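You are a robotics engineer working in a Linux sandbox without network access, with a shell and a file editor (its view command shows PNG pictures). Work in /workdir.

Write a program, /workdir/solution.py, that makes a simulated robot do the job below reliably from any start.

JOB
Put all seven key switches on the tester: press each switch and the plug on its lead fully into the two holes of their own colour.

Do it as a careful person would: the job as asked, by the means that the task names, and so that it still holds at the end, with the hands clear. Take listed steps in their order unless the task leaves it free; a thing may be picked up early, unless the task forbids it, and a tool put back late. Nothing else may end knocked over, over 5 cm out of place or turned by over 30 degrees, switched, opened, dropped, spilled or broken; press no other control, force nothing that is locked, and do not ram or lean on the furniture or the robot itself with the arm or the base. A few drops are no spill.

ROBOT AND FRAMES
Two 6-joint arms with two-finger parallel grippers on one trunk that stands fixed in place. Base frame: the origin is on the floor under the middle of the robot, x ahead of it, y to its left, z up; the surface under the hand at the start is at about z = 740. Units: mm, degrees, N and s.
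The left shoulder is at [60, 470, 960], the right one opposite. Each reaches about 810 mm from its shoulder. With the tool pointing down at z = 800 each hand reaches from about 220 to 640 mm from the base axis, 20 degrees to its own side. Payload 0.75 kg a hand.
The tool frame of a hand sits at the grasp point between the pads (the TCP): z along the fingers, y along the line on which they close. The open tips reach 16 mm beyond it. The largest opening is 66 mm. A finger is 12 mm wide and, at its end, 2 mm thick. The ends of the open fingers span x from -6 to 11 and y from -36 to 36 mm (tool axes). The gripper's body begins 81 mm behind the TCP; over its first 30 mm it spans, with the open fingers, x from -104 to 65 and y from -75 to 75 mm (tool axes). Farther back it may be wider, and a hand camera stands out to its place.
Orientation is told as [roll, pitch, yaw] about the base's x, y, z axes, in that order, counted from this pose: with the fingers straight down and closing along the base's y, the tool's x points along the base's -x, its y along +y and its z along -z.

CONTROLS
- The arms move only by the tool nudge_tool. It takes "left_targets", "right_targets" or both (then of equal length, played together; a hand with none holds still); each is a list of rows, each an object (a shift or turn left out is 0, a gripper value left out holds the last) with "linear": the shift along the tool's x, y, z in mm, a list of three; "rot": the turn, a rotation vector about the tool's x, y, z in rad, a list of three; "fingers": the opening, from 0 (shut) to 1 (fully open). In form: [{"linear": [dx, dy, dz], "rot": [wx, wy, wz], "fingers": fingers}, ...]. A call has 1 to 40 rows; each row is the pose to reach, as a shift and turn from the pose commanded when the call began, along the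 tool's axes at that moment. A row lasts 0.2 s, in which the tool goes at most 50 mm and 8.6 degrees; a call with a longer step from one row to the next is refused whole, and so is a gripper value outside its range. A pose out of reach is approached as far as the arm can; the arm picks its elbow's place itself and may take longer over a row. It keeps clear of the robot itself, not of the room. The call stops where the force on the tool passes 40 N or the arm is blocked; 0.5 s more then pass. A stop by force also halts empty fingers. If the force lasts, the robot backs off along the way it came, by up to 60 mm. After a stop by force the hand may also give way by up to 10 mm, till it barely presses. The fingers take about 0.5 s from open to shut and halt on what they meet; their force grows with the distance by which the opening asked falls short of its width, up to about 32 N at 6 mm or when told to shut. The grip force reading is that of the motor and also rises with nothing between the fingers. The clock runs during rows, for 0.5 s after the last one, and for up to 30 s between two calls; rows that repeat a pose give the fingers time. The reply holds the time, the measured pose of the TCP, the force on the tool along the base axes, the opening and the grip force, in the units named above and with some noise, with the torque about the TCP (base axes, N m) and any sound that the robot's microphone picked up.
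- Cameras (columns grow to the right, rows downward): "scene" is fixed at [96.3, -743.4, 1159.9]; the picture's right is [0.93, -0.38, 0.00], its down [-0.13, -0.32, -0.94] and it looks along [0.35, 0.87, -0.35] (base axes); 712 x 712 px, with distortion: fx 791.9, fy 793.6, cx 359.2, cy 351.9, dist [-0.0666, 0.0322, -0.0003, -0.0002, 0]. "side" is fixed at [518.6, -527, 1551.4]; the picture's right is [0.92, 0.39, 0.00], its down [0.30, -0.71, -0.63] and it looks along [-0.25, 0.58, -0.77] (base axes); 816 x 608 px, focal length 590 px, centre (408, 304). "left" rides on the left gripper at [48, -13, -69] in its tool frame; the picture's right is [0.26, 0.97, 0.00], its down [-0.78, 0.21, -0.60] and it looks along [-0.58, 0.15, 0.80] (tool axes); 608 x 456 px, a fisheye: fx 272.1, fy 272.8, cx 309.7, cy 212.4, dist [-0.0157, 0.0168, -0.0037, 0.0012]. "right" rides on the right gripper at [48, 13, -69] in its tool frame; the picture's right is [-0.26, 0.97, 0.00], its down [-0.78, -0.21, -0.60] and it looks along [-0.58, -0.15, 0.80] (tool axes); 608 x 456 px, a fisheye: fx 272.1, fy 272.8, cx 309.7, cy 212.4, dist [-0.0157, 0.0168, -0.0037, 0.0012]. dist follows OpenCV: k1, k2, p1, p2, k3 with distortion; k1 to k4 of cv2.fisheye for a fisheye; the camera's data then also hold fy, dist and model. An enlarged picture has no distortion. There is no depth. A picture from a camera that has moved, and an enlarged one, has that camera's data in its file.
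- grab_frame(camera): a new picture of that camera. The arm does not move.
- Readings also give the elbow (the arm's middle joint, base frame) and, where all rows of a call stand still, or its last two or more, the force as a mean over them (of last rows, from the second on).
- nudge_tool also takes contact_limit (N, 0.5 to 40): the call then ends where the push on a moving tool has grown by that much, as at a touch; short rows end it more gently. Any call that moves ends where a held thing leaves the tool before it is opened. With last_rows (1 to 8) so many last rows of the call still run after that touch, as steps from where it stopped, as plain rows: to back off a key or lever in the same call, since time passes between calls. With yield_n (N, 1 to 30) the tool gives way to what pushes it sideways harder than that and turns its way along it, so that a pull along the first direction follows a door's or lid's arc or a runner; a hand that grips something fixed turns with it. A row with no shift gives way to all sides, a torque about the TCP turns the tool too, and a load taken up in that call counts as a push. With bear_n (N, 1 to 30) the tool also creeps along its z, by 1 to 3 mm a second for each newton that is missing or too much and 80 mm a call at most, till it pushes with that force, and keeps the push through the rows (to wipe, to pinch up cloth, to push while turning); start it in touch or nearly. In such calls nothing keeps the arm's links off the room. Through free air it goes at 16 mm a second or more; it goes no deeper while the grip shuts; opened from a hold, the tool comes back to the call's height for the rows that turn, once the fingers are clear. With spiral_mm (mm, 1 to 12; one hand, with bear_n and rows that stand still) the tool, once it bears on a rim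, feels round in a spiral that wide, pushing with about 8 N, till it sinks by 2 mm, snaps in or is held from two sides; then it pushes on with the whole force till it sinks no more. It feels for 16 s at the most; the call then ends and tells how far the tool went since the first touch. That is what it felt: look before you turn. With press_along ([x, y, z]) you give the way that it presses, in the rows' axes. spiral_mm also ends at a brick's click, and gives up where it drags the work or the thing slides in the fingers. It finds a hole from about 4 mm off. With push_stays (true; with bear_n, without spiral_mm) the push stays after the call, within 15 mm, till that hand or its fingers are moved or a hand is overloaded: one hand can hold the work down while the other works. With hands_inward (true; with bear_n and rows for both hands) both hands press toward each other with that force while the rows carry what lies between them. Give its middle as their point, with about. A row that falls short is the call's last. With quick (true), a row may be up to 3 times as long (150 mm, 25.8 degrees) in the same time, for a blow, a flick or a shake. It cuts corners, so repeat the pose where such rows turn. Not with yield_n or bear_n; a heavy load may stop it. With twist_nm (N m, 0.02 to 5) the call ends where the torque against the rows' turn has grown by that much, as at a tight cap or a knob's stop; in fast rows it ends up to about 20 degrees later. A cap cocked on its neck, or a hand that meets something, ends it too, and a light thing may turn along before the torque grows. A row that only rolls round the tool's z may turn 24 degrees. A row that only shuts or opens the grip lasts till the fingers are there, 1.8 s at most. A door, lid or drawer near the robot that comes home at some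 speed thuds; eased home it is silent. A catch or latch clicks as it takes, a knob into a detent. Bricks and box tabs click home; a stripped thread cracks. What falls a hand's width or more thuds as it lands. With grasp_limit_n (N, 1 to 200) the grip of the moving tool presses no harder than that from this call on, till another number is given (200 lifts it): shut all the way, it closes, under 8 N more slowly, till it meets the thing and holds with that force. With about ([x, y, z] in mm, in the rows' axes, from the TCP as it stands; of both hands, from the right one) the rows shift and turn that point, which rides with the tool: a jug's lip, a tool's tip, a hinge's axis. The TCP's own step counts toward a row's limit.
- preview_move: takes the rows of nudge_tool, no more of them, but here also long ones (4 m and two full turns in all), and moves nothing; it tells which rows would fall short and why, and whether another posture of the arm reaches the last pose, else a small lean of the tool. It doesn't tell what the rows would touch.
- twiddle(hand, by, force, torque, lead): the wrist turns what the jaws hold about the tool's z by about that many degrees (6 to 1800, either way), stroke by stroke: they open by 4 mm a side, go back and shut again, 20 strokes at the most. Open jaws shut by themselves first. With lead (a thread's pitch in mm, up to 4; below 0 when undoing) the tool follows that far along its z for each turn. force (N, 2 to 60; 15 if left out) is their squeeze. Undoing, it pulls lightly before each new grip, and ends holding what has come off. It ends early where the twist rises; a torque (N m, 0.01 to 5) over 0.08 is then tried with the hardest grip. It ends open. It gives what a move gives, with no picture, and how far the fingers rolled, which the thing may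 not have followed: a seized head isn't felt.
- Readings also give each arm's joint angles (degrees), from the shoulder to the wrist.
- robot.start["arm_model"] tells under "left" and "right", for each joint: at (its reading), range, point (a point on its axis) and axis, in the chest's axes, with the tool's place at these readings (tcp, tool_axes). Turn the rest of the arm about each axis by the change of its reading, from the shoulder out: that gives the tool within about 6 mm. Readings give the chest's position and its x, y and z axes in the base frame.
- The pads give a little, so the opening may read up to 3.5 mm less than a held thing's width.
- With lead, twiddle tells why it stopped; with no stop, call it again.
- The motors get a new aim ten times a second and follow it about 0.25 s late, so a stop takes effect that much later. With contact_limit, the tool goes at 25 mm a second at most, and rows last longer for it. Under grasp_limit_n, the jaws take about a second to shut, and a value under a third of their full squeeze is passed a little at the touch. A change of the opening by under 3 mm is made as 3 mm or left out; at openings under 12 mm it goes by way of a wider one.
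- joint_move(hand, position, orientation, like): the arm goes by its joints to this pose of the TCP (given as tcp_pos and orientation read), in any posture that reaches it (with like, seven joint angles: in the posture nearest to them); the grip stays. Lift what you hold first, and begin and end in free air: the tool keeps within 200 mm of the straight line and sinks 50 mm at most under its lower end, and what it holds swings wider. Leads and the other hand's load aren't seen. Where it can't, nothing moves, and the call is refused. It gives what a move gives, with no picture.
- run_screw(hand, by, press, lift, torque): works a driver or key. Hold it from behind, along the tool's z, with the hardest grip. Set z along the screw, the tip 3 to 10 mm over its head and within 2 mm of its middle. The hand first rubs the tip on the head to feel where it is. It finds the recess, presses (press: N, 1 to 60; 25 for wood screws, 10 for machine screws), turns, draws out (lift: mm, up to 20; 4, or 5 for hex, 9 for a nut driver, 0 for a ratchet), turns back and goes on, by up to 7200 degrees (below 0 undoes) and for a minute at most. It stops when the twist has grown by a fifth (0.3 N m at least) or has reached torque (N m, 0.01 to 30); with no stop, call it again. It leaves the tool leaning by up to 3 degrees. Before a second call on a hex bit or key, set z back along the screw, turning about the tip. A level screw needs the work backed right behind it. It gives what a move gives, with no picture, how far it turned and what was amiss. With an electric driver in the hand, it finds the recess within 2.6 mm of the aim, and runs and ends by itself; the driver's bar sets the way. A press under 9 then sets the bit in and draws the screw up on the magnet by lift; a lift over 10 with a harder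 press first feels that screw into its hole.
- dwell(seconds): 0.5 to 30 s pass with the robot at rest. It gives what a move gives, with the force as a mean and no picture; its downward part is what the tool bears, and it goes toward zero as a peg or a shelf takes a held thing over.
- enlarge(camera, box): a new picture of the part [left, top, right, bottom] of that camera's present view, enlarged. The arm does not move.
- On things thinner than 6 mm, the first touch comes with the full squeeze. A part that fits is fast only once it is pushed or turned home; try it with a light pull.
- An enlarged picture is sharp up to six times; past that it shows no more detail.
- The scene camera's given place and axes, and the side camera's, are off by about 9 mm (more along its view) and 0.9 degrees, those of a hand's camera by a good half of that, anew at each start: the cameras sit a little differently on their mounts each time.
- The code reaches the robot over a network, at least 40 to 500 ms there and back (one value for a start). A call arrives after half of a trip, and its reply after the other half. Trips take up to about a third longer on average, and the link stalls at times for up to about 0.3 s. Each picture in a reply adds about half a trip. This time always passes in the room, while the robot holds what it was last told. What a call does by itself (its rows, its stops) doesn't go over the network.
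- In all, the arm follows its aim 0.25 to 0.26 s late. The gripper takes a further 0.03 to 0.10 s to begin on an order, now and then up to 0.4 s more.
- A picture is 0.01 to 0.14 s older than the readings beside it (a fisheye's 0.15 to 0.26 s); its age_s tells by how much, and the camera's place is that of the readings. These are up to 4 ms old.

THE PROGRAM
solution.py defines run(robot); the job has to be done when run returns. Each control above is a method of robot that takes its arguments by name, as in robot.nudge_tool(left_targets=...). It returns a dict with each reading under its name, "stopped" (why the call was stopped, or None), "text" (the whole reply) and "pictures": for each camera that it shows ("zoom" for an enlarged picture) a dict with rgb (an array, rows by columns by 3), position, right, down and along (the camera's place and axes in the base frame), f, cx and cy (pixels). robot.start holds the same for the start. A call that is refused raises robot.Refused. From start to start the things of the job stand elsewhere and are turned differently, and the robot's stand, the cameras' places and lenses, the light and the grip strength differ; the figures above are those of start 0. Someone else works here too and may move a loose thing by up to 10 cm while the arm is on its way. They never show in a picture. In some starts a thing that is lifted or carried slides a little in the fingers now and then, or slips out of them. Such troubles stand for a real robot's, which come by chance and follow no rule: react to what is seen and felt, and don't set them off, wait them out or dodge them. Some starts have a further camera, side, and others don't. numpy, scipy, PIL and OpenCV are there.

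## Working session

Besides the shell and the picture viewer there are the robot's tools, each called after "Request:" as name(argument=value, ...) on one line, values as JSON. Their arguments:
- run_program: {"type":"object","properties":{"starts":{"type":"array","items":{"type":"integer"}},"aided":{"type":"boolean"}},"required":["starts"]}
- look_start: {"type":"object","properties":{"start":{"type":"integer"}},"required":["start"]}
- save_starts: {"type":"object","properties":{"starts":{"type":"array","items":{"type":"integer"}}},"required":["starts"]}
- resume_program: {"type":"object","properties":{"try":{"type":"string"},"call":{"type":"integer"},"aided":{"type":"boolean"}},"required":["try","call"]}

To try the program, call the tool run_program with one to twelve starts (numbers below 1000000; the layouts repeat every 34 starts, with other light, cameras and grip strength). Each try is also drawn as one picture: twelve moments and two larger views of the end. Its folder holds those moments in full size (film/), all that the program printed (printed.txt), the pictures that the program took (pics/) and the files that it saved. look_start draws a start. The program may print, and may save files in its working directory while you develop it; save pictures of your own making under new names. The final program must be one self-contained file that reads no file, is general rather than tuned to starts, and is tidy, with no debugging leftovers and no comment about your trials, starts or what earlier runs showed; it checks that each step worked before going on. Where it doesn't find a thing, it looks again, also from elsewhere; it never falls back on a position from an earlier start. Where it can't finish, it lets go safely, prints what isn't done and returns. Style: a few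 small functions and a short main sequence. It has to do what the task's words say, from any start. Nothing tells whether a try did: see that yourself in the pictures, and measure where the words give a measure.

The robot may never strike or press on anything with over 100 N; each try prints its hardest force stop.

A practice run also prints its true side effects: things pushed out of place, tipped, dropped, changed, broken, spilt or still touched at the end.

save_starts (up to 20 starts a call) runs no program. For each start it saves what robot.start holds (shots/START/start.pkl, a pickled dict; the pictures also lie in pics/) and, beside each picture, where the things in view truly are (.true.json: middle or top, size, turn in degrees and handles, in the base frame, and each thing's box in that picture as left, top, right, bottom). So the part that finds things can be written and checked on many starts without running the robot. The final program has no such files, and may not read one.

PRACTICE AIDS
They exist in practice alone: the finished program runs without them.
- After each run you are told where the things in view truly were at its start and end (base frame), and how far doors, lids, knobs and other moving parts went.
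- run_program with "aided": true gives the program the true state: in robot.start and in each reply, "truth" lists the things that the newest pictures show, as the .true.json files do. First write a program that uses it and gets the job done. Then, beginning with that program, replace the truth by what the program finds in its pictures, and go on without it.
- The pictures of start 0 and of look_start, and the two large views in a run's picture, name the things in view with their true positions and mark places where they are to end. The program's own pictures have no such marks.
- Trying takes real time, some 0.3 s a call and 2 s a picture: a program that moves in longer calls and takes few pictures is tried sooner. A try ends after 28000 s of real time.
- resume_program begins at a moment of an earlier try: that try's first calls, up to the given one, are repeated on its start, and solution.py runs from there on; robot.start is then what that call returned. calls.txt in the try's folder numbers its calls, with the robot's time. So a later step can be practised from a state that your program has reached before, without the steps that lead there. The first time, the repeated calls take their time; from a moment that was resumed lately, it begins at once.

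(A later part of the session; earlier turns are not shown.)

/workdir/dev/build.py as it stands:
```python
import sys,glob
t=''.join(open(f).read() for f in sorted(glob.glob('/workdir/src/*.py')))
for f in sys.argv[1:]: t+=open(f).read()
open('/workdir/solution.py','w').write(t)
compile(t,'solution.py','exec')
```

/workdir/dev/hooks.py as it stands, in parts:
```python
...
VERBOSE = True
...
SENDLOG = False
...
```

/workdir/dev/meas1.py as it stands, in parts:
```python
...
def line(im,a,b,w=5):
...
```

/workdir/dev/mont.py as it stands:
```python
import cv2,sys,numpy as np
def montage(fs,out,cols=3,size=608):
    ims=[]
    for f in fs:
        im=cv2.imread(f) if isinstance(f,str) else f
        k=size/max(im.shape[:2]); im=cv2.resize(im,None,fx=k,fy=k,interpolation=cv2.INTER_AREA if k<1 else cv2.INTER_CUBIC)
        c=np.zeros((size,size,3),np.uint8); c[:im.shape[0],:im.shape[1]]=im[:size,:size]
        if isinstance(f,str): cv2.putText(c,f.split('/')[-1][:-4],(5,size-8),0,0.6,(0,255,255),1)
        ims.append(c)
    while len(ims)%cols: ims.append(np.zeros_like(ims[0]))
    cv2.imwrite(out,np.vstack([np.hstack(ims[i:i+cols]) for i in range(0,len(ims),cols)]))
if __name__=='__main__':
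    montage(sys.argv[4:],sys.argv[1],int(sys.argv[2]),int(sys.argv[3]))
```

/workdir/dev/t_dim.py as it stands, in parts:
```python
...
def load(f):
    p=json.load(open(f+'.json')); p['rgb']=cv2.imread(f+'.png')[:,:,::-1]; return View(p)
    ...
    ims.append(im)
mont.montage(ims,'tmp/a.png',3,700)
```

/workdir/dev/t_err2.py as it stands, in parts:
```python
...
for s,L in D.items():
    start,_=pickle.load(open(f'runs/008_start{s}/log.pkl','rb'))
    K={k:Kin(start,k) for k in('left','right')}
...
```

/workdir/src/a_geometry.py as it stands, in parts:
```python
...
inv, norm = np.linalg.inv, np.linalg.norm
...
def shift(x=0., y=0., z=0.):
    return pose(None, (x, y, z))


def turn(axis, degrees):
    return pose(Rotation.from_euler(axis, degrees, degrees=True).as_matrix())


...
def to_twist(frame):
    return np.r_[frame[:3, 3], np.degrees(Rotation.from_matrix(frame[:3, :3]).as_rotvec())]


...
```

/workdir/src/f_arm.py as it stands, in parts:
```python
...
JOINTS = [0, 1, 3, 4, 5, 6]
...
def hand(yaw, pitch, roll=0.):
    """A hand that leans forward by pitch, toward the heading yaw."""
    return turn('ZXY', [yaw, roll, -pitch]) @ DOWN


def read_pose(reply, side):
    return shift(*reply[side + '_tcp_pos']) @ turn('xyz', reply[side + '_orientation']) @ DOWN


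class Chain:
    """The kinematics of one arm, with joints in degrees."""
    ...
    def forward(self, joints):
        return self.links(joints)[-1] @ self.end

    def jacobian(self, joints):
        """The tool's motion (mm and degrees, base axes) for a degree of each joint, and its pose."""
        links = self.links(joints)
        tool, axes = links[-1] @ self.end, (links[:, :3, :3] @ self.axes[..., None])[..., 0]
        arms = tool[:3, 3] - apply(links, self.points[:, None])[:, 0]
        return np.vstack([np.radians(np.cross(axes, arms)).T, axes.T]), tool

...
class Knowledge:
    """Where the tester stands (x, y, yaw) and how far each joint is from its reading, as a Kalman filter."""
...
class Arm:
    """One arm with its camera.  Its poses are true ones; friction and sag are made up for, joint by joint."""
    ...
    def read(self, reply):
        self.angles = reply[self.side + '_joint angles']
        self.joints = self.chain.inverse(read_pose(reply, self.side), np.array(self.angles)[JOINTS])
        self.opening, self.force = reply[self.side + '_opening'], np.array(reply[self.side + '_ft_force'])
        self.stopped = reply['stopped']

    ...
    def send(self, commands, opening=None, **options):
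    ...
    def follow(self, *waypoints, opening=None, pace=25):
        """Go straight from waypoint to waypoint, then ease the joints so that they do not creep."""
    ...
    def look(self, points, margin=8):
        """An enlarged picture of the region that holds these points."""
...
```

Request:
run_program(starts=[0,1])

```text
start 0: the program ran to its end; ended at 459 s after 167 calls; force stops 0; side effects: none; picture: runs/015_start0/film.png
truly, at the start (base frame, mm): red switch lead middle [353.0, -39.0, 744.0]; red key switch middle [421.0, -19.0, 750.0], turned -96.0 degrees; red test plug middle [418.0, -71.0, 746.0], turned -96.0 degrees; white switch lead middle [335.0, 385.0, 744.0]; white key switch middle [391.0, 430.0, 750.0], turned -74.0 degrees; white test plug middle [408.0, 380.0, 746.0], turned -74.0 degrees; green switch lead middle [315.0, -120.0, 744.0]; green key switch middle [386.0, -125.0, 750.0], turned -117.0 degrees; green test plug middle [364.0, -173.0, 746.0], turned -117.0 degrees; orange switch lead middle [326.0, 244.0, 744.0]; orange key switch middle [368.0, 302.0, 750.0], turned -58.0 degrees; orange test plug middle [397.0, 259.0, 746.0], turned -58.0 degrees; blue switch lead middle [339.0, -277.0, 744.0]; blue key switch middle [403.0, -245.0, 750.0], turned -86.0 degrees; blue test plug middle [409.0, -297.0, 746.0], turned -86.0 degrees; yellow switch lead middle [377.0, 64.0, 744.0]
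truly, at the end (base frame, mm): red switch lead middle [353.0, -39.0, 744.0]; red key switch middle [421.0, -19.0, 750.0], turned -96.0 degrees; red test plug middle [418.0, -71.0, 746.0], turned -96.0 degrees; white switch lead middle [335.0, 385.0, 744.0]; white key switch middle [391.0, 430.0, 750.0], turned -74.0 degrees; white test plug middle [408.0, 380.0, 746.0], turned -74.0 degrees; green switch lead middle [315.0, -120.0, 744.0]; green key switch middle [386.0, -125.0, 750.0], turned -117.0 degrees; green test plug middle [364.0, -173.0, 746.0], turned -117.0 degrees; orange switch lead middle [326.0, 244.0, 744.0]; orange key switch middle [368.0, 302.0, 750.0], turned -58.0 degrees; orange test plug middle [397.0, 259.0, 746.0], turned -58.0 degrees; blue switch lead middle [339.0, -277.0, 744.0]; blue key switch middle [403.0, -245.0, 750.0], turned -86.0 degrees; blue test plug middle [409.0, -297.0, 746.0], turned -86.0 degrees; yellow switch lead middle [377.0, 64.0, 744.0]
True [520.95  88.26   5.65  -0.    -0.    -0.    -0.    -0.    -0.    -0.     0.5    0.28   0.28  -0.79  -0.04]
[ 56.76  42.44  73.73 -25.35  36.42  72.07] [[-0.19 -2.6  -0.79 -0.48 -0.24 -0.15]
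 [ 0.16 -0.25  0.05  0.1   0.14  0.4 ]] [438.5, 14.6, 841.9] [16.9, -29.1, -2.9] [56.8, 42.5, 0.0, 73.6, -25.3, 36.6, 72.1]

start 1: the program ran to its end; ended at 432 s after 167 calls; force stops 0; side effects: none; picture: runs/015_start1/film.png
truly, at the start (base frame, mm): red switch lead middle [359.0, -135.0, 744.0]; red key switch middle [427.0, -115.0, 750.0], turned -96.0 degrees; red test plug middle [424.0, -167.0, 746.0], turned -96.0 degrees; white switch lead middle [307.0, 311.0, 744.0]; white key switch middle [368.0, 349.0, 750.0], turned -81.0 degrees; white test plug middle [378.0, 298.0, 746.0], turned -81.0 degrees; green switch lead middle [299.0, -223.0, 744.0]; green key switch middle [370.0, -217.0, 750.0], turned -107.0 degrees; green test plug middle [357.0, -267.0, 746.0], turned -107.0 degrees; orange switch lead middle [301.0, 171.0, 744.0]; orange key switch middle [359.0, 213.0, 750.0], turned -76.0 degrees; orange test plug middle [373.0, 163.0, 746.0], turned -76.0 degrees; blue switch lead middle [345.0, -359.0, 744.0]; blue key switch middle [406.0, -323.0, 750.0], turned -81.0 degrees; blue test plug middle [416.0, -374.0, 746.0], turned -81.0 degrees; yellow switch lead middle [285.0, -9.0, 744.0]
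truly, at the end (base frame, mm): red switch lead middle [359.0, -135.0, 744.0]; red key switch middle [427.0, -115.0, 750.0], turned -96.0 degrees; red test plug middle [424.0, -167.0, 746.0], turned -96.0 degrees; white switch lead middle [307.0, 311.0, 744.0]; white key switch middle [368.0, 349.0, 750.0], turned -81.0 degrees; white test plug middle [378.0, 298.0, 746.0], turned -81.0 degrees; green switch lead middle [299.0, -223.0, 744.0]; green key switch middle [370.0, -217.0, 750.0], turned -107.0 degrees; green test plug middle [357.0, -267.0, 746.0], turned -107.0 degrees; orange switch lead middle [301.0, 171.0, 744.0]; orange key switch middle [359.0, 213.0, 750.0], turned -76.0 degrees; orange test plug middle [373.0, 163.0, 746.0], turned -76.0 degrees; blue switch lead middle [345.0, -359.0, 744.0]; blue key switch middle [406.0, -323.0, 750.0], turned -81.0 degrees; blue test plug middle [416.0, -374.0, 746.0], turned -81.0 degrees; yellow switch lead middle [285.0, -9.0, 744.0]
False [500. -50.   9.   0.   0.   0.   0.   0.   0.   0.   0.   0.   0.   0.   0.]
[ 46.18  23.81 110.28 -27.89  15.15  66.2 ] [[-0.1  -2.6  -0.86 -0.05 -0.29  0.1 ]
 [ 0.1  -0.31  0.05 -0.05  0.25  0.1 ]] [422.0, -127.8, 834.3] [17.2, -28.8, 0.5] [46.2, 23.8, 0.0, 110.3, -28.1, 15.1, 66.4]
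```

```bash
cd /workdir; cat > dev/an3.py <<'EOF'
import pickle,numpy as np,sys
import matplotlib; matplotlib.use('Agg'); import matplotlib.pyplot as plt
np.set_printoptions(precision=3,suppress=True,linewidth=200)
fig,ax=plt.subplots(4,3,figsize=(18,16))
for k,d in enumerate(sys.argv[1:]):
    log,hold=pickle.load(open(d+'/log.pkl','rb'))
    n=np.array([l[0] for l in log]); e=np.array([l[1] for l in log]); dq=np.array([l[3]-l[2] for l in log])
    for j in range(6):
        a=ax.ravel()[k*6+j]
        for m,c in ((2,'r'),(5,'g'),(15,'b')): a.plot(e[n==m,j],dq[n==m,j],c+'.')
        a.grid(); a.set_title('joint %d'%j)
    for t,q,c in hold: print(t,c-q)
plt.tight_layout(); plt.savefig('tmp/a.png',dpi=80)
EOF
python3 dev/an3.py runs/015_start0 runs/015_start1
```

```text
Traceback (most recent call last):
  File "/workdir/dev/an3.py", line 2, in <module>
    import matplotlib; matplotlib.use('Agg'); import matplotlib.pyplot as plt
    ^^^^^^^^^^^^^^^^^
ModuleNotFoundError: No module named 'matplotlib'
```

```bash
cd /workdir; cat > dev/plot.py <<'EOF'
import numpy as np,cv2
COL={'r':(0,0,220),'g':(0,160,0),'b':(220,0,0),'k':(0,0,0),'m':(200,0,200),'c':(200,160,0),'o':(0,140,255)}
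def panel(series,title='',w=480,h=360,equal=False,lim=None):
    im=np.full((h,w,3),255,np.uint8)
    X=np.concatenate([np.ravel(s[0]) for s in series]); Y=np.concatenate([np.ravel(s[1]) for s in series])
    x0,x1,y0,y1=lim or (X.min(),X.max(),Y.min(),Y.max())
    px,py=(x1-x0)*.05+1e-9,(y1-y0)*.05+1e-9; x0-=px;x1+=px;y0-=py;y1+=py
    def u(x,y): return int(40+(x-x0)/(x1-x0)*(w-45)),int(h-20-(y-y0)/(y1-y0)*(h-40))
    def ticks(a,b):
        s=10**np.floor(np.log10((b-a)/4)); s*= [1,2,5,10][int(np.searchsorted([1.5,3,7],(b-a)/5/s))]
        return np.arange(np.ceil(a/s),np.floor(b/s)+1)*s
    for t in ticks(x0,x1): cv2.line(im,u(t,y0),u(t,y1),(220,220,220) if abs(t)>1e-9 else (120,120,120)); cv2.putText(im,'%g'%round(t,6),(u(t,y0)[0]-10,h-5),0,.38,(0,0,0))
    for t in ticks(y0,y1): cv2.line(im,u(x0,t),u(x1,t),(220,220,220) if abs(t)>1e-9 else (120,120,120)); cv2.putText(im,'%g'%round(t,6),(0,u(x0,t)[1]+4),0,.38,(0,0,0))
    for x,y,c in series:
        P=[u(a,b) for a,b in zip(np.ravel(x),np.ravel(y))]
        if '-' in c:
            for a,b in zip(P,P[1:]): cv2.line(im,a,b,COL[c[0]],1,cv2.LINE_AA)
        for a in P: cv2.circle(im,a,2,COL[c[0]],-1,cv2.LINE_AA)
    cv2.putText(im,title,(45,14),0,.5,(0,0,0))
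    return im
def save(panels,cols,name='/workdir/tmp/a.png'):
    while len(panels)%cols: panels.append(panels[0]*0+255)
    cv2.imwrite(name,np.vstack([np.hstack(panels[i:i+cols]) for i in range(0,len(panels),cols)]))
EOF
cat > dev/an3.py <<'EOF'
import pickle,numpy as np,sys
from plot import *
np.set_printoptions(precision=3,suppress=True,linewidth=200)
P=[]
for k,d in enumerate(sys.argv[1:]):
    log,hold=pickle.load(open(d+'/log.pkl','rb'))
    n=np.array([l[0] for l in log]); e=np.array([l[1] for l in log]); dq=np.array([l[3]-l[2] for l in log])
    for j in range(6):
        P.append(panel([(e[n==m,j],dq[n==m,j],c) for m,c in ((2,'r'),(5,'g'),(15,'b'))],'joint %d'%j))
    for t,q,c in hold: print(t,c-q)
save(P,3)
EOF
python3 dev/an3.py runs/015_start0 runs/015_start1
```

```text
394.3 [ 0.034 -1.405 -0.361 -0.333 -0.247  0.097]
400.1 [ 0.021 -1.389 -0.286 -0.375 -0.335  0.142]
405.9 [ 0.016 -1.401 -0.254 -0.233 -0.319  0.054]
411.8 [ 0.016 -1.373 -0.244 -0.254 -0.354  0.08 ]
417.6 [ 0.    -1.359 -0.227 -0.261 -0.388  0.08 ]
423.4 [ 0.016 -1.29  -0.333 -0.312 -0.256  0.124]
429.2 [ 0.016 -1.28  -0.329 -0.319 -0.268  0.133]
435.1 [ 0.016 -1.261 -0.322 -0.332 -0.291  0.15 ]
440.9 [ 0.009 -1.267 -0.29  -0.343 -0.318  0.16 ]
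446.7 [ 0.009 -1.258 -0.286 -0.35  -0.33   0.169]
452.5 [ 0.003 -1.264 -0.253 -0.36  -0.356  0.179]
458.4 [ 0.003 -1.255 -0.25  -0.367 -0.368  0.187]
369.1 [-0.212 -1.42  -0.337  0.942 -0.52  -1.195]
374.8 [-0.24  -1.352 -0.381  0.957 -0.452 -1.226]
380.4 [-0.2   -1.272 -0.369  0.684 -0.484 -0.912]
386.1 [-0.197 -1.2   -0.396  0.616 -0.412 -0.835]
391.7 [-0.205 -1.131 -0.441  0.617 -0.331 -0.837]
397.4 [-0.248 -1.092 -0.448  0.882 -0.391 -1.08 ]
403.0 [-0.247 -1.112 -0.414  0.843 -0.399 -1.038]
408.7 [-0.213 -1.074 -0.432  0.817 -0.292 -0.982]
414.3 [-0.284 -1.028 -0.357  0.637 -0.464 -0.917]
420.0 [-0.285 -1.002 -0.352  0.555 -0.484 -0.831]
425.6 [-0.261 -0.968 -0.388  0.597 -0.37  -0.853]
431.5 [-0.282 -0.949 -0.42   0.646 -0.374 -0.92 ]
```

View /workdir/tmp/a.png

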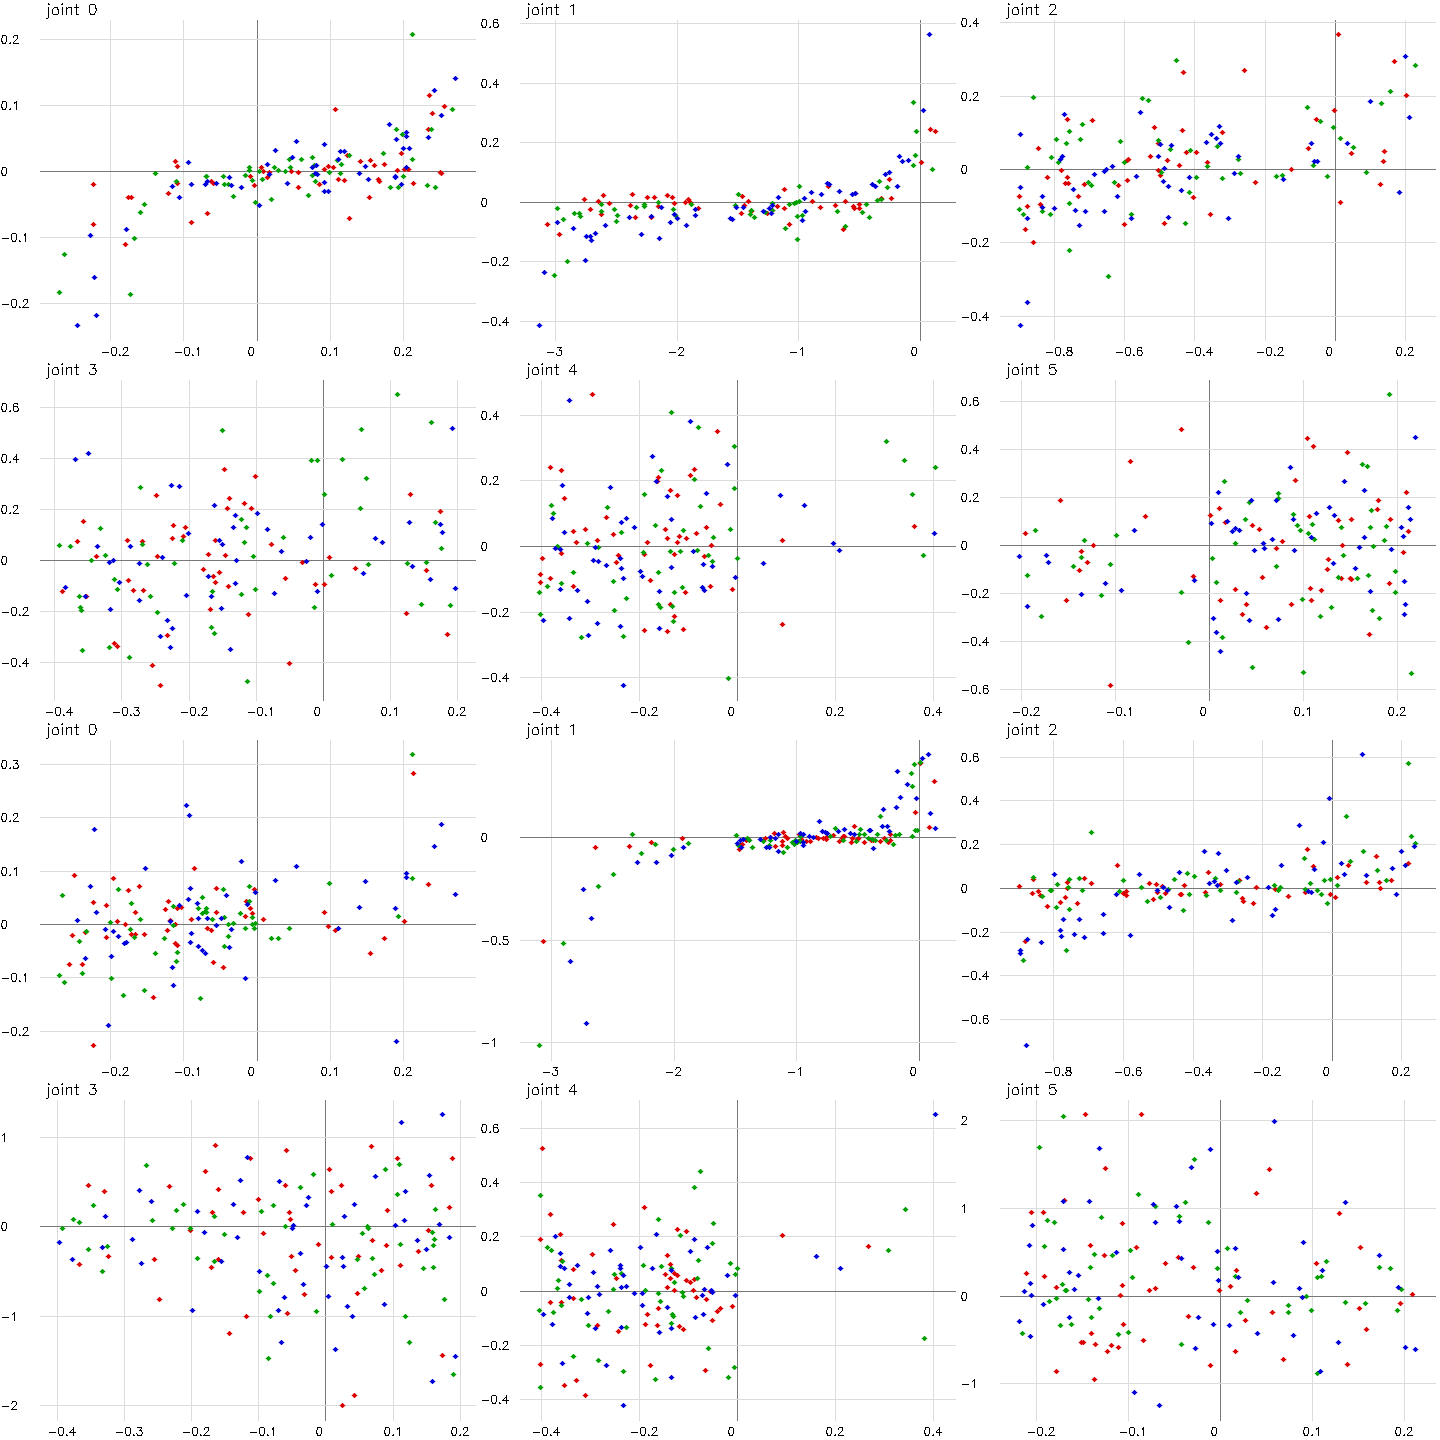

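```bash
cd /workdir; cat > dev/exp3.py <<'EOF'

def run(robot):
    global SENDLOG,VERBOSE; SENDLOG=False; VERBOSE=False
    known=Knowledge(); R=Arm(robot,'right',known); L=Arm(robot,'left',known)
    L.follow(shift(300,400,1050)@hand(0,0))
    arm=R
    home=shift(440,0,840)@turn('x',15)@hand(0,30)
    arm.follow(home); arm.follow(home)
    q0=arm.joints.copy()
    mean=np.array([0,-1.3,-.33,-.1,0,0]); half=np.array([.18,1.1,.38,.2,.27,.15])
    log=[]
    tri=np.r_[np.linspace(0,1,12),np.linspace(1,-1,24),np.linspace(-1,0,12)]
    for mask in ([0,0,0,1,1,1],[1,1,1,0,0,0],[0,0,1,0,0,0]):
      for f in tri:
        c=q0+mean+f*(half+.7)*mask
        arm.send([arm.chain.forward(c)]*3)
        r=arm.reply
        log.append((c,r['time_s'],np.array(arm.angles)[JOINTS],read_pose(r,'right'),arm.force,r['right_moment']))
    v=arm.look(np.array([[440,0,800.]]))
    print(v.given, robot.enlarge(camera='right',box=[0,0,100,100])['pictures']['zoom']['position'], robot.start['arm_model']['right'])
    _pk.dump((log,arm.chain.__dict__),open('log.pkl','wb'))
EOF
python3 dev/build.py dev/hooks.py dev/exp3.py
```

```text
(no output)
```

Request:
run_program(starts=[0,1])

```text
start 0: the program ran to its end; ended at 219 s after 151 calls; force stops 0; side effects: none; picture: runs/016_start0/film.png
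truly, at the start (base frame, mm): red switch lead middle [353.0, -39.0, 744.0]; red key switch middle [421.0, -19.0, 750.0], turned -96.0 degrees; red test plug middle [418.0, -71.0, 746.0], turned -96.0 degrees; white switch lead middle [335.0, 385.0, 744.0]; white key switch middle [391.0, 430.0, 750.0], turned -74.0 degrees; white test plug middle [408.0, 380.0, 746.0], turned -74.0 degrees; green switch lead middle [315.0, -120.0, 744.0]; green key switch middle [386.0, -125.0, 750.0], turned -117.0 degrees; green test plug middle [364.0, -173.0, 746.0], turned -117.0 degrees; orange switch lead middle [326.0, 244.0, 744.0]; orange key switch middle [368.0, 302.0, 750.0], turned -58.0 degrees; orange test plug middle [397.0, 259.0, 746.0], turned -58.0 degrees; blue switch lead middle [339.0, -277.0, 744.0]; blue key switch middle [403.0, -245.0, 750.0], turned -86.0 degrees; blue test plug middle [409.0, -297.0, 746.0], turned -86.0 degrees; yellow switch lead middle [377.0, 64.0, 744.0]
truly, at the end (base frame, mm): red switch lead middle [353.0, -39.0, 744.0]; red key switch middle [421.0, -19.0, 750.0], turned -96.0 degrees; red test plug middle [418.0, -71.0, 746.0], turned -96.0 degrees; white switch lead middle [335.0, 385.0, 744.0]; white key switch middle [391.0, 430.0, 750.0], turned -74.0 degrees; white test plug middle [408.0, 380.0, 746.0], turned -74.0 degrees; green switch lead middle [315.0, -120.0, 744.0]; green key switch middle [386.0, -125.0, 750.0], turned -117.0 degrees; green test plug middle [364.0, -173.0, 746.0], turned -117.0 degrees; orange switch lead middle [326.0, 244.0, 744.0]; orange key switch middle [368.0, 302.0, 750.0], turned -58.0 degrees; orange test plug middle [397.0, 259.0, 746.0], turned -58.0 degrees; blue switch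 lead middle [339.0, -277.0, 744.0]; blue key switch middle [403.0, -245.0, 750.0], turned -86.0 degrees; blue test plug middle [409.0, -297.0, 746.0], turned -86.0 degrees; yellow switch lead middle [377.0, 64.0, 744.0]
[[  0.22   0.36   0.9  365.7 ]
 [  0.9   -0.44  -0.04   6.3 ]
 [  0.38   0.82  -0.42 882.3 ]
 [  0.     0.     0.     1.  ]] [365.6   6.3 882.2] {'at': [53.16, 22.87, 0.0, 65.01, -0.02, 92.84, 53.04], 'range': [[-175.0, 175.0], [-104.0, 70.0], [0.0, 0.0], [2.0, 178.0], [-175.0, 175.0], [-105.0, 126.0], [-175.0, 175.0]], 'point': [[60.0, -470.0, -48.1], [60.0, -470.0, 0.0], [60.0, -470.0, 0.0], [162.8, -332.8, 253.3], [282.6, -172.8, 260.7], [342.6, -92.9, 264.4], [341.8, -93.9, 159.6]], 'axis': [[0.0, 0.0, 1.0], [-0.8003, 0.5996, 0.0], [0.0, 0.0, 0.0], [-0.8003, 0.5996, 0.0], [0.5992, 0.7998, 0.0369], [-0.8003, 0.5996, -0.0004], [-0.0073, -0.0103, -0.9999]], 'slides': [False, False, False, False, False, False, False], 'tcp': [341.2, -94.9, 64.6], 'tool_axes': [[-1.0, -0.0012, 0.0065], [-0.0012, 0.9999, -0.0103], [-0.0065, -0.0103, -0.9999]]}

start 1: the program ran to its end; ended at 193 s after 151 calls; force stops 0; side effects: none; picture: runs/016_start1/film.png
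truly, at the start (base frame, mm): red switch lead middle [359.0, -135.0, 744.0]; red key switch middle [427.0, -115.0, 750.0], turned -96.0 degrees; red test plug middle [424.0, -167.0, 746.0], turned -96.0 degrees; white switch lead middle [307.0, 311.0, 744.0]; white key switch middle [368.0, 349.0, 750.0], turned -81.0 degrees; white test plug middle [378.0, 298.0, 746.0], turned -81.0 degrees; green switch lead middle [299.0, -223.0, 744.0]; green key switch middle [370.0, -217.0, 750.0], turned -107.0 degrees; green test plug middle [357.0, -267.0, 746.0], turned -107.0 degrees; orange switch lead middle [301.0, 171.0, 744.0]; orange key switch middle [359.0, 213.0, 750.0], turned -76.0 degrees; orange test plug middle [373.0, 163.0, 746.0], turned -76.0 degrees; blue switch lead middle [345.0, -359.0, 744.0]; blue key switch middle [406.0, -323.0, 750.0], turned -81.0 degrees; blue test plug middle [416.0, -374.0, 746.0], turned -81.0 degrees; yellow switch lead middle [285.0, -9.0, 744.0]
truly, at the end (base frame, mm): red switch lead middle [359.0, -135.0, 744.0]; red key switch middle [427.0, -115.0, 750.0], turned -96.0 degrees; red test plug middle [424.0, -167.0, 746.0], turned -96.0 degrees; white switch lead middle [307.0, 311.0, 744.0]; white key switch middle [368.0, 349.0, 750.0], turned -81.0 degrees; white test plug middle [378.0, 298.0, 746.0], turned -81.0 degrees; green switch lead middle [299.0, -223.0, 744.0]; green key switch middle [370.0, -217.0, 750.0], turned -107.0 degrees; green test plug middle [357.0, -267.0, 746.0], turned -107.0 degrees; orange switch lead middle [301.0, 171.0, 744.0]; orange key switch middle [359.0, 213.0, 750.0], turned -76.0 degrees; orange test plug middle [373.0, 163.0, 746.0], turned -76.0 degrees; blue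 switch lead middle [345.0, -359.0, 744.0]; blue key switch middle [406.0, -323.0, 750.0], turned -81.0 degrees; blue test plug middle [416.0, -374.0, 746.0], turned -81.0 degrees; yellow switch lead middle [285.0, -9.0, 744.0]
[[  0.22   0.37   0.9  362.2 ]
 [  0.9   -0.44  -0.04   7.7 ]
 [  0.38   0.82  -0.43 880.7 ]
 [  0.     0.     0.     1.  ]] [362.2   7.7 880.7] {'at': [38.51, -1.3, 0.0, 97.06, 0.0, 84.77, 38.4], 'range': [[-175.0, 175.0], [-104.0, 70.0], [0.0, 0.0], [2.0, 178.0], [-175.0, 175.0], [-105.0, 126.0], [-175.0, 175.0]], 'point': [[60.0, -470.0, -48.0], [60.0, -470.0, 0.0], [60.0, -470.0, 0.0], [101.2, -437.2, 301.3], [257.0, -313.3, 281.2], [334.8, -251.3, 271.2], [334.1, -251.9, 166.4]], 'axis': [[0.0, 0.0, 1.0], [-0.6227, 0.7825, 0.0], [0.0, 0.0, 0.0], [-0.6227, 0.7825, 0.0], [0.7785, 0.6195, -0.1003], [-0.6227, 0.7825, 0.0], [-0.0072, -0.0057, -1.0]], 'slides': [False, False, False, False, False, False, False], 'tcp': [333.5, -252.4, 71.5], 'tool_axes': [[-1.0, -0.0012, 0.0064], [-0.0012, 1.0, -0.0057], [-0.0064, -0.0057, -1.0]]}
```

```bash
cd /workdir; cat dev/common.py; cat > dev/an4.py <<'EOF'
exec(open('/workdir/dev/common.py').read())
from plot import *
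import pickle,sys
P=[]
def wls(ch,ang,T):
    q=ang.astype(float).copy(); w=np.array([1/.06]*3+[1/.03]*3)
    for _ in range(2):
        J,t=ch.jacobian(q)
        miss=np.r_[T[:3,3]-t[:3,3],np.degrees(cv2.Rodrigues(T[:3,:3]@t[:3,:3].T)[0].ravel())]
        A=np.vstack([J*w[:,None],np.eye(6)/.03]); b=np.r_[miss*w,(ang-q)/.03]
        q=q+np.linalg.lstsq(A,b,rcond=None)[0]
    return q,miss
for d in sys.argv[1:]:
    log,cd=pickle.load(open(d+'/log.pkl','rb')); ch=Chain.__new__(Chain); ch.__dict__.update(cd)
    c=np.array([l[0] for l in log]); ang=np.array([l[2] for l in log]); r=[wls(ch,l[2],l[3]) for l in log]
    q=np.array([x[0] for x in r]); print('res ang',(q-ang).mean(0),(q-ang).std(0),'pose',np.mean([x[1] for x in r],0),np.std([x[1] for x in r],0))
    t=np.arange(len(c))
    for j in range(6):
        m=q[0,j]
        P.append(panel([(t,c[:,j]-m,'k-'),(t,ang[:,j]-m,'g'),(t,q[:,j]-m,'r-')],'joint %d'%j,w=560,h=330))
save(P,3)
EOF
python3 dev/an4.py runs/016_start0 runs/016_start1
```

```text
import sys,pickle,time,glob,json,os; sys.path.insert(0,'dev')
for _f in sorted(glob.glob('src/*.py')): exec(compile(open(_f).read(),_f,'exec'))
import mont
np.set_printoptions(precision=2,suppress=True,linewidth=200)
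def rd(rep,side): return pose(Rotation.from_euler('xyz',rep[side+'_orientation'],degrees=True).as_matrix()@np.diag([-1,1,-1]),rep[side+'_tcp_pos'])
def canvas(v,k=2): return cv2.resize(v.rgb[:,:,::-1].astype(np.uint8),None,fx=k,fy=k)
def dots(im,v,pts,col=(255,255,0),k=2,r=20):
    for u in v.project(pts):
        if v.inside(u): cv2.circle(im,tuple(np.round((u*k+(k-1)/2)*16).astype(int).tolist()),r,col,-1,cv2.LINE_AA,4)
    return im
def draw(v,T,outline,im=None,col=(255,255,0),k=2):
    if im is None: im=canvas(v,k)
    for p,_,_,_ in outline: dots(im,v,apply(T,p),col,k)
    return im
res ang [ 0.   -0.01  0.02  0.    0.01  0.  ] [0.03 0.03 0.03 0.02 0.02 0.02] pose [-0.02 -0.02  0.    0.01 -0.01  0.  ] [0.02 0.03 0.01 0.02 0.02 0.02]
res ang [-0.01 -0.02  0.02 -0.    0.01 -0.  ] [0.03 0.03 0.02 0.02 0.02 0.02] pose [-0.01 -0.03  0.01  0.01  0.    0.01] [0.02 0.03 0.01 0.02 0.03 0.02]
```

View /workdir/tmp/a.png

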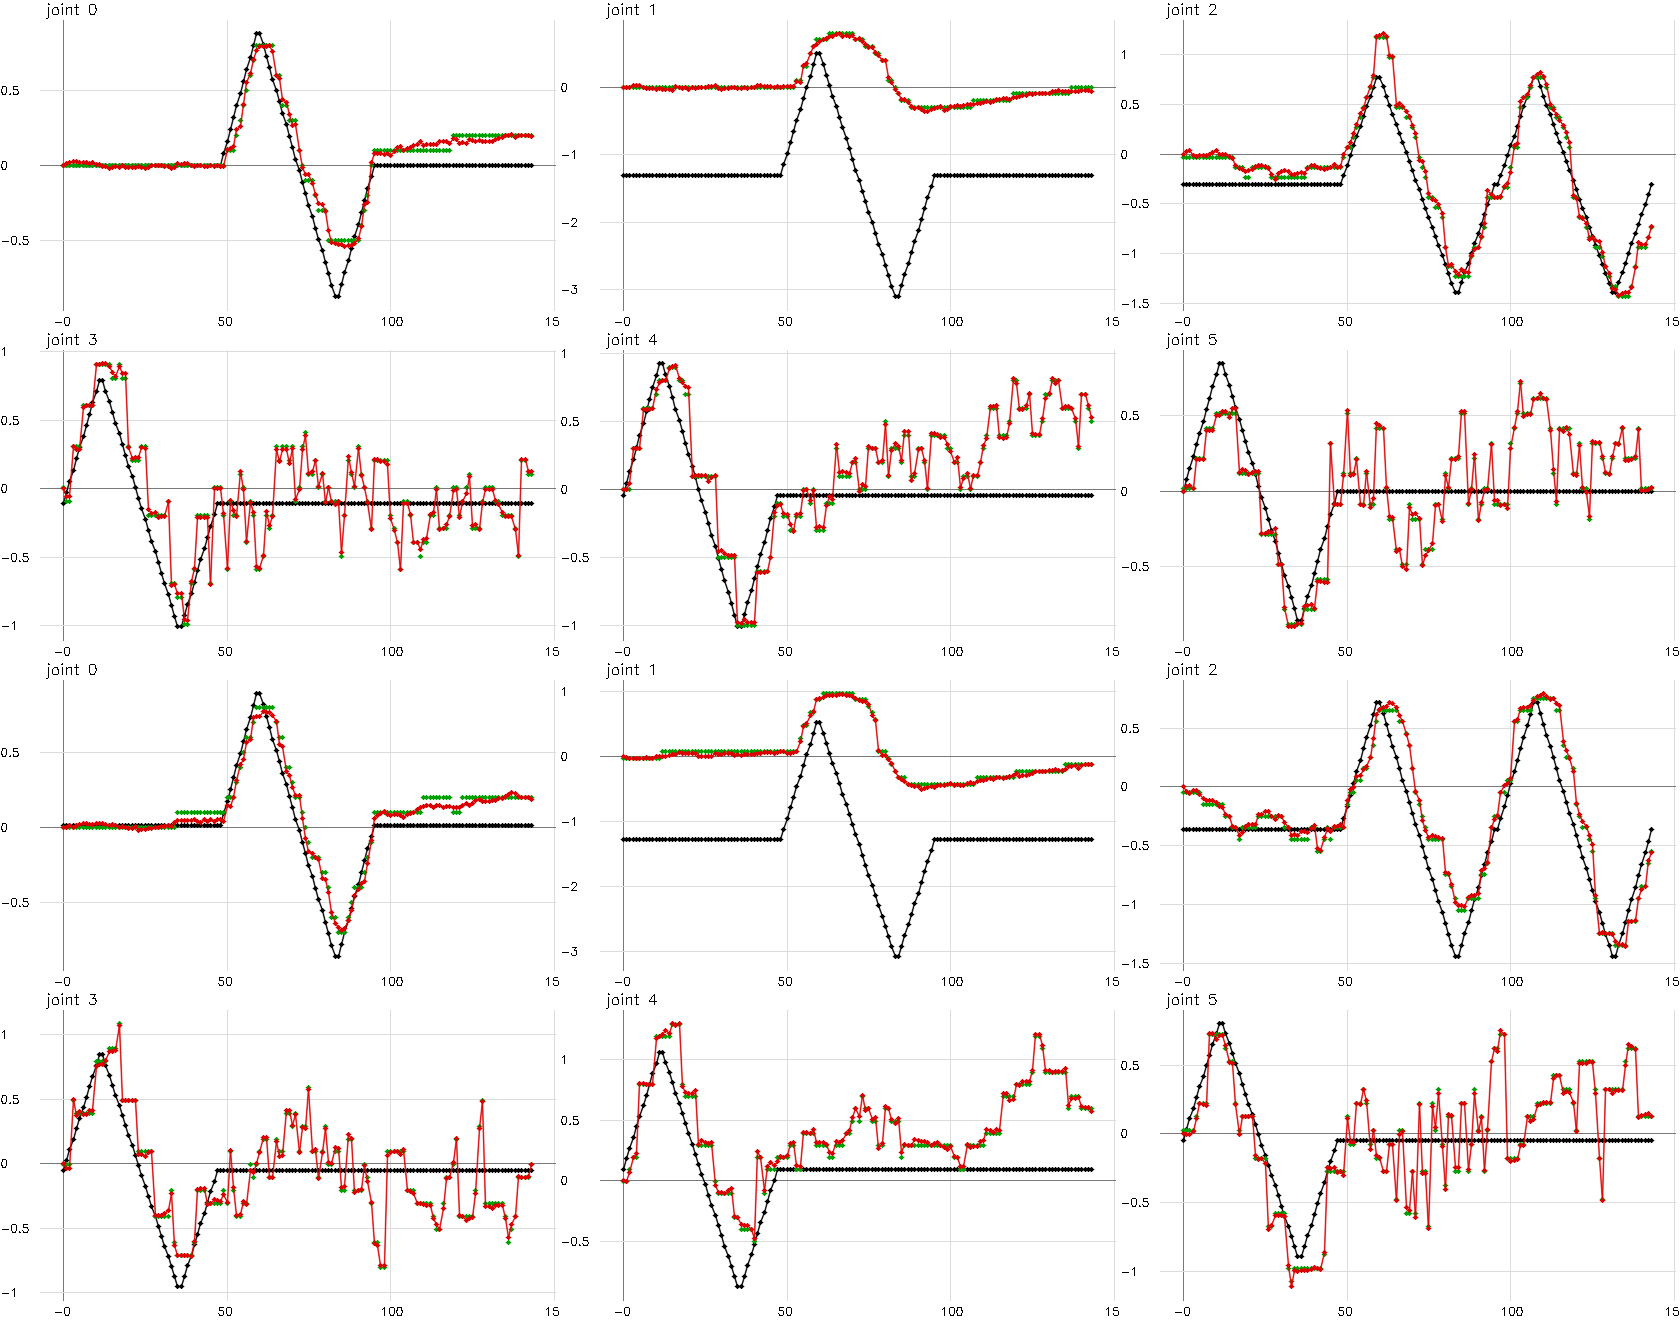

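```bash
cd /workdir; cat >> dev/an4.py <<'EOF'
    if d==sys.argv[1]:
      for i in list(range(0,24))+list(range(96,136)):
        e=q[i]-c[i]; T=ch.forward(c[i]); w=c[i].copy(); w[3:]=q[i,3:]
        print(i,c[i]-c[0],e,to_twist(inv(T)@ch.forward(w)),log[i][4],log[i][5])
EOF
python3 dev/an4.py runs/016_start0; sed -n 5,12p runs/016_start0/calls.txt | cut -c1-400
```

```text
5 10.4 s nudge_tool
6 11.8 s nudge_tool
7 13.3 s nudge_tool
8 14.7 s nudge_tool
9 16.1 s nudge_tool
10 17.6 s nudge_tool
11 19.0 s nudge_tool
12 20.4 s nudge_tool  File "/workdir/dev/an4.py", line 22
    if d==sys.argv[1]:
IndentationError: unexpected indent
```

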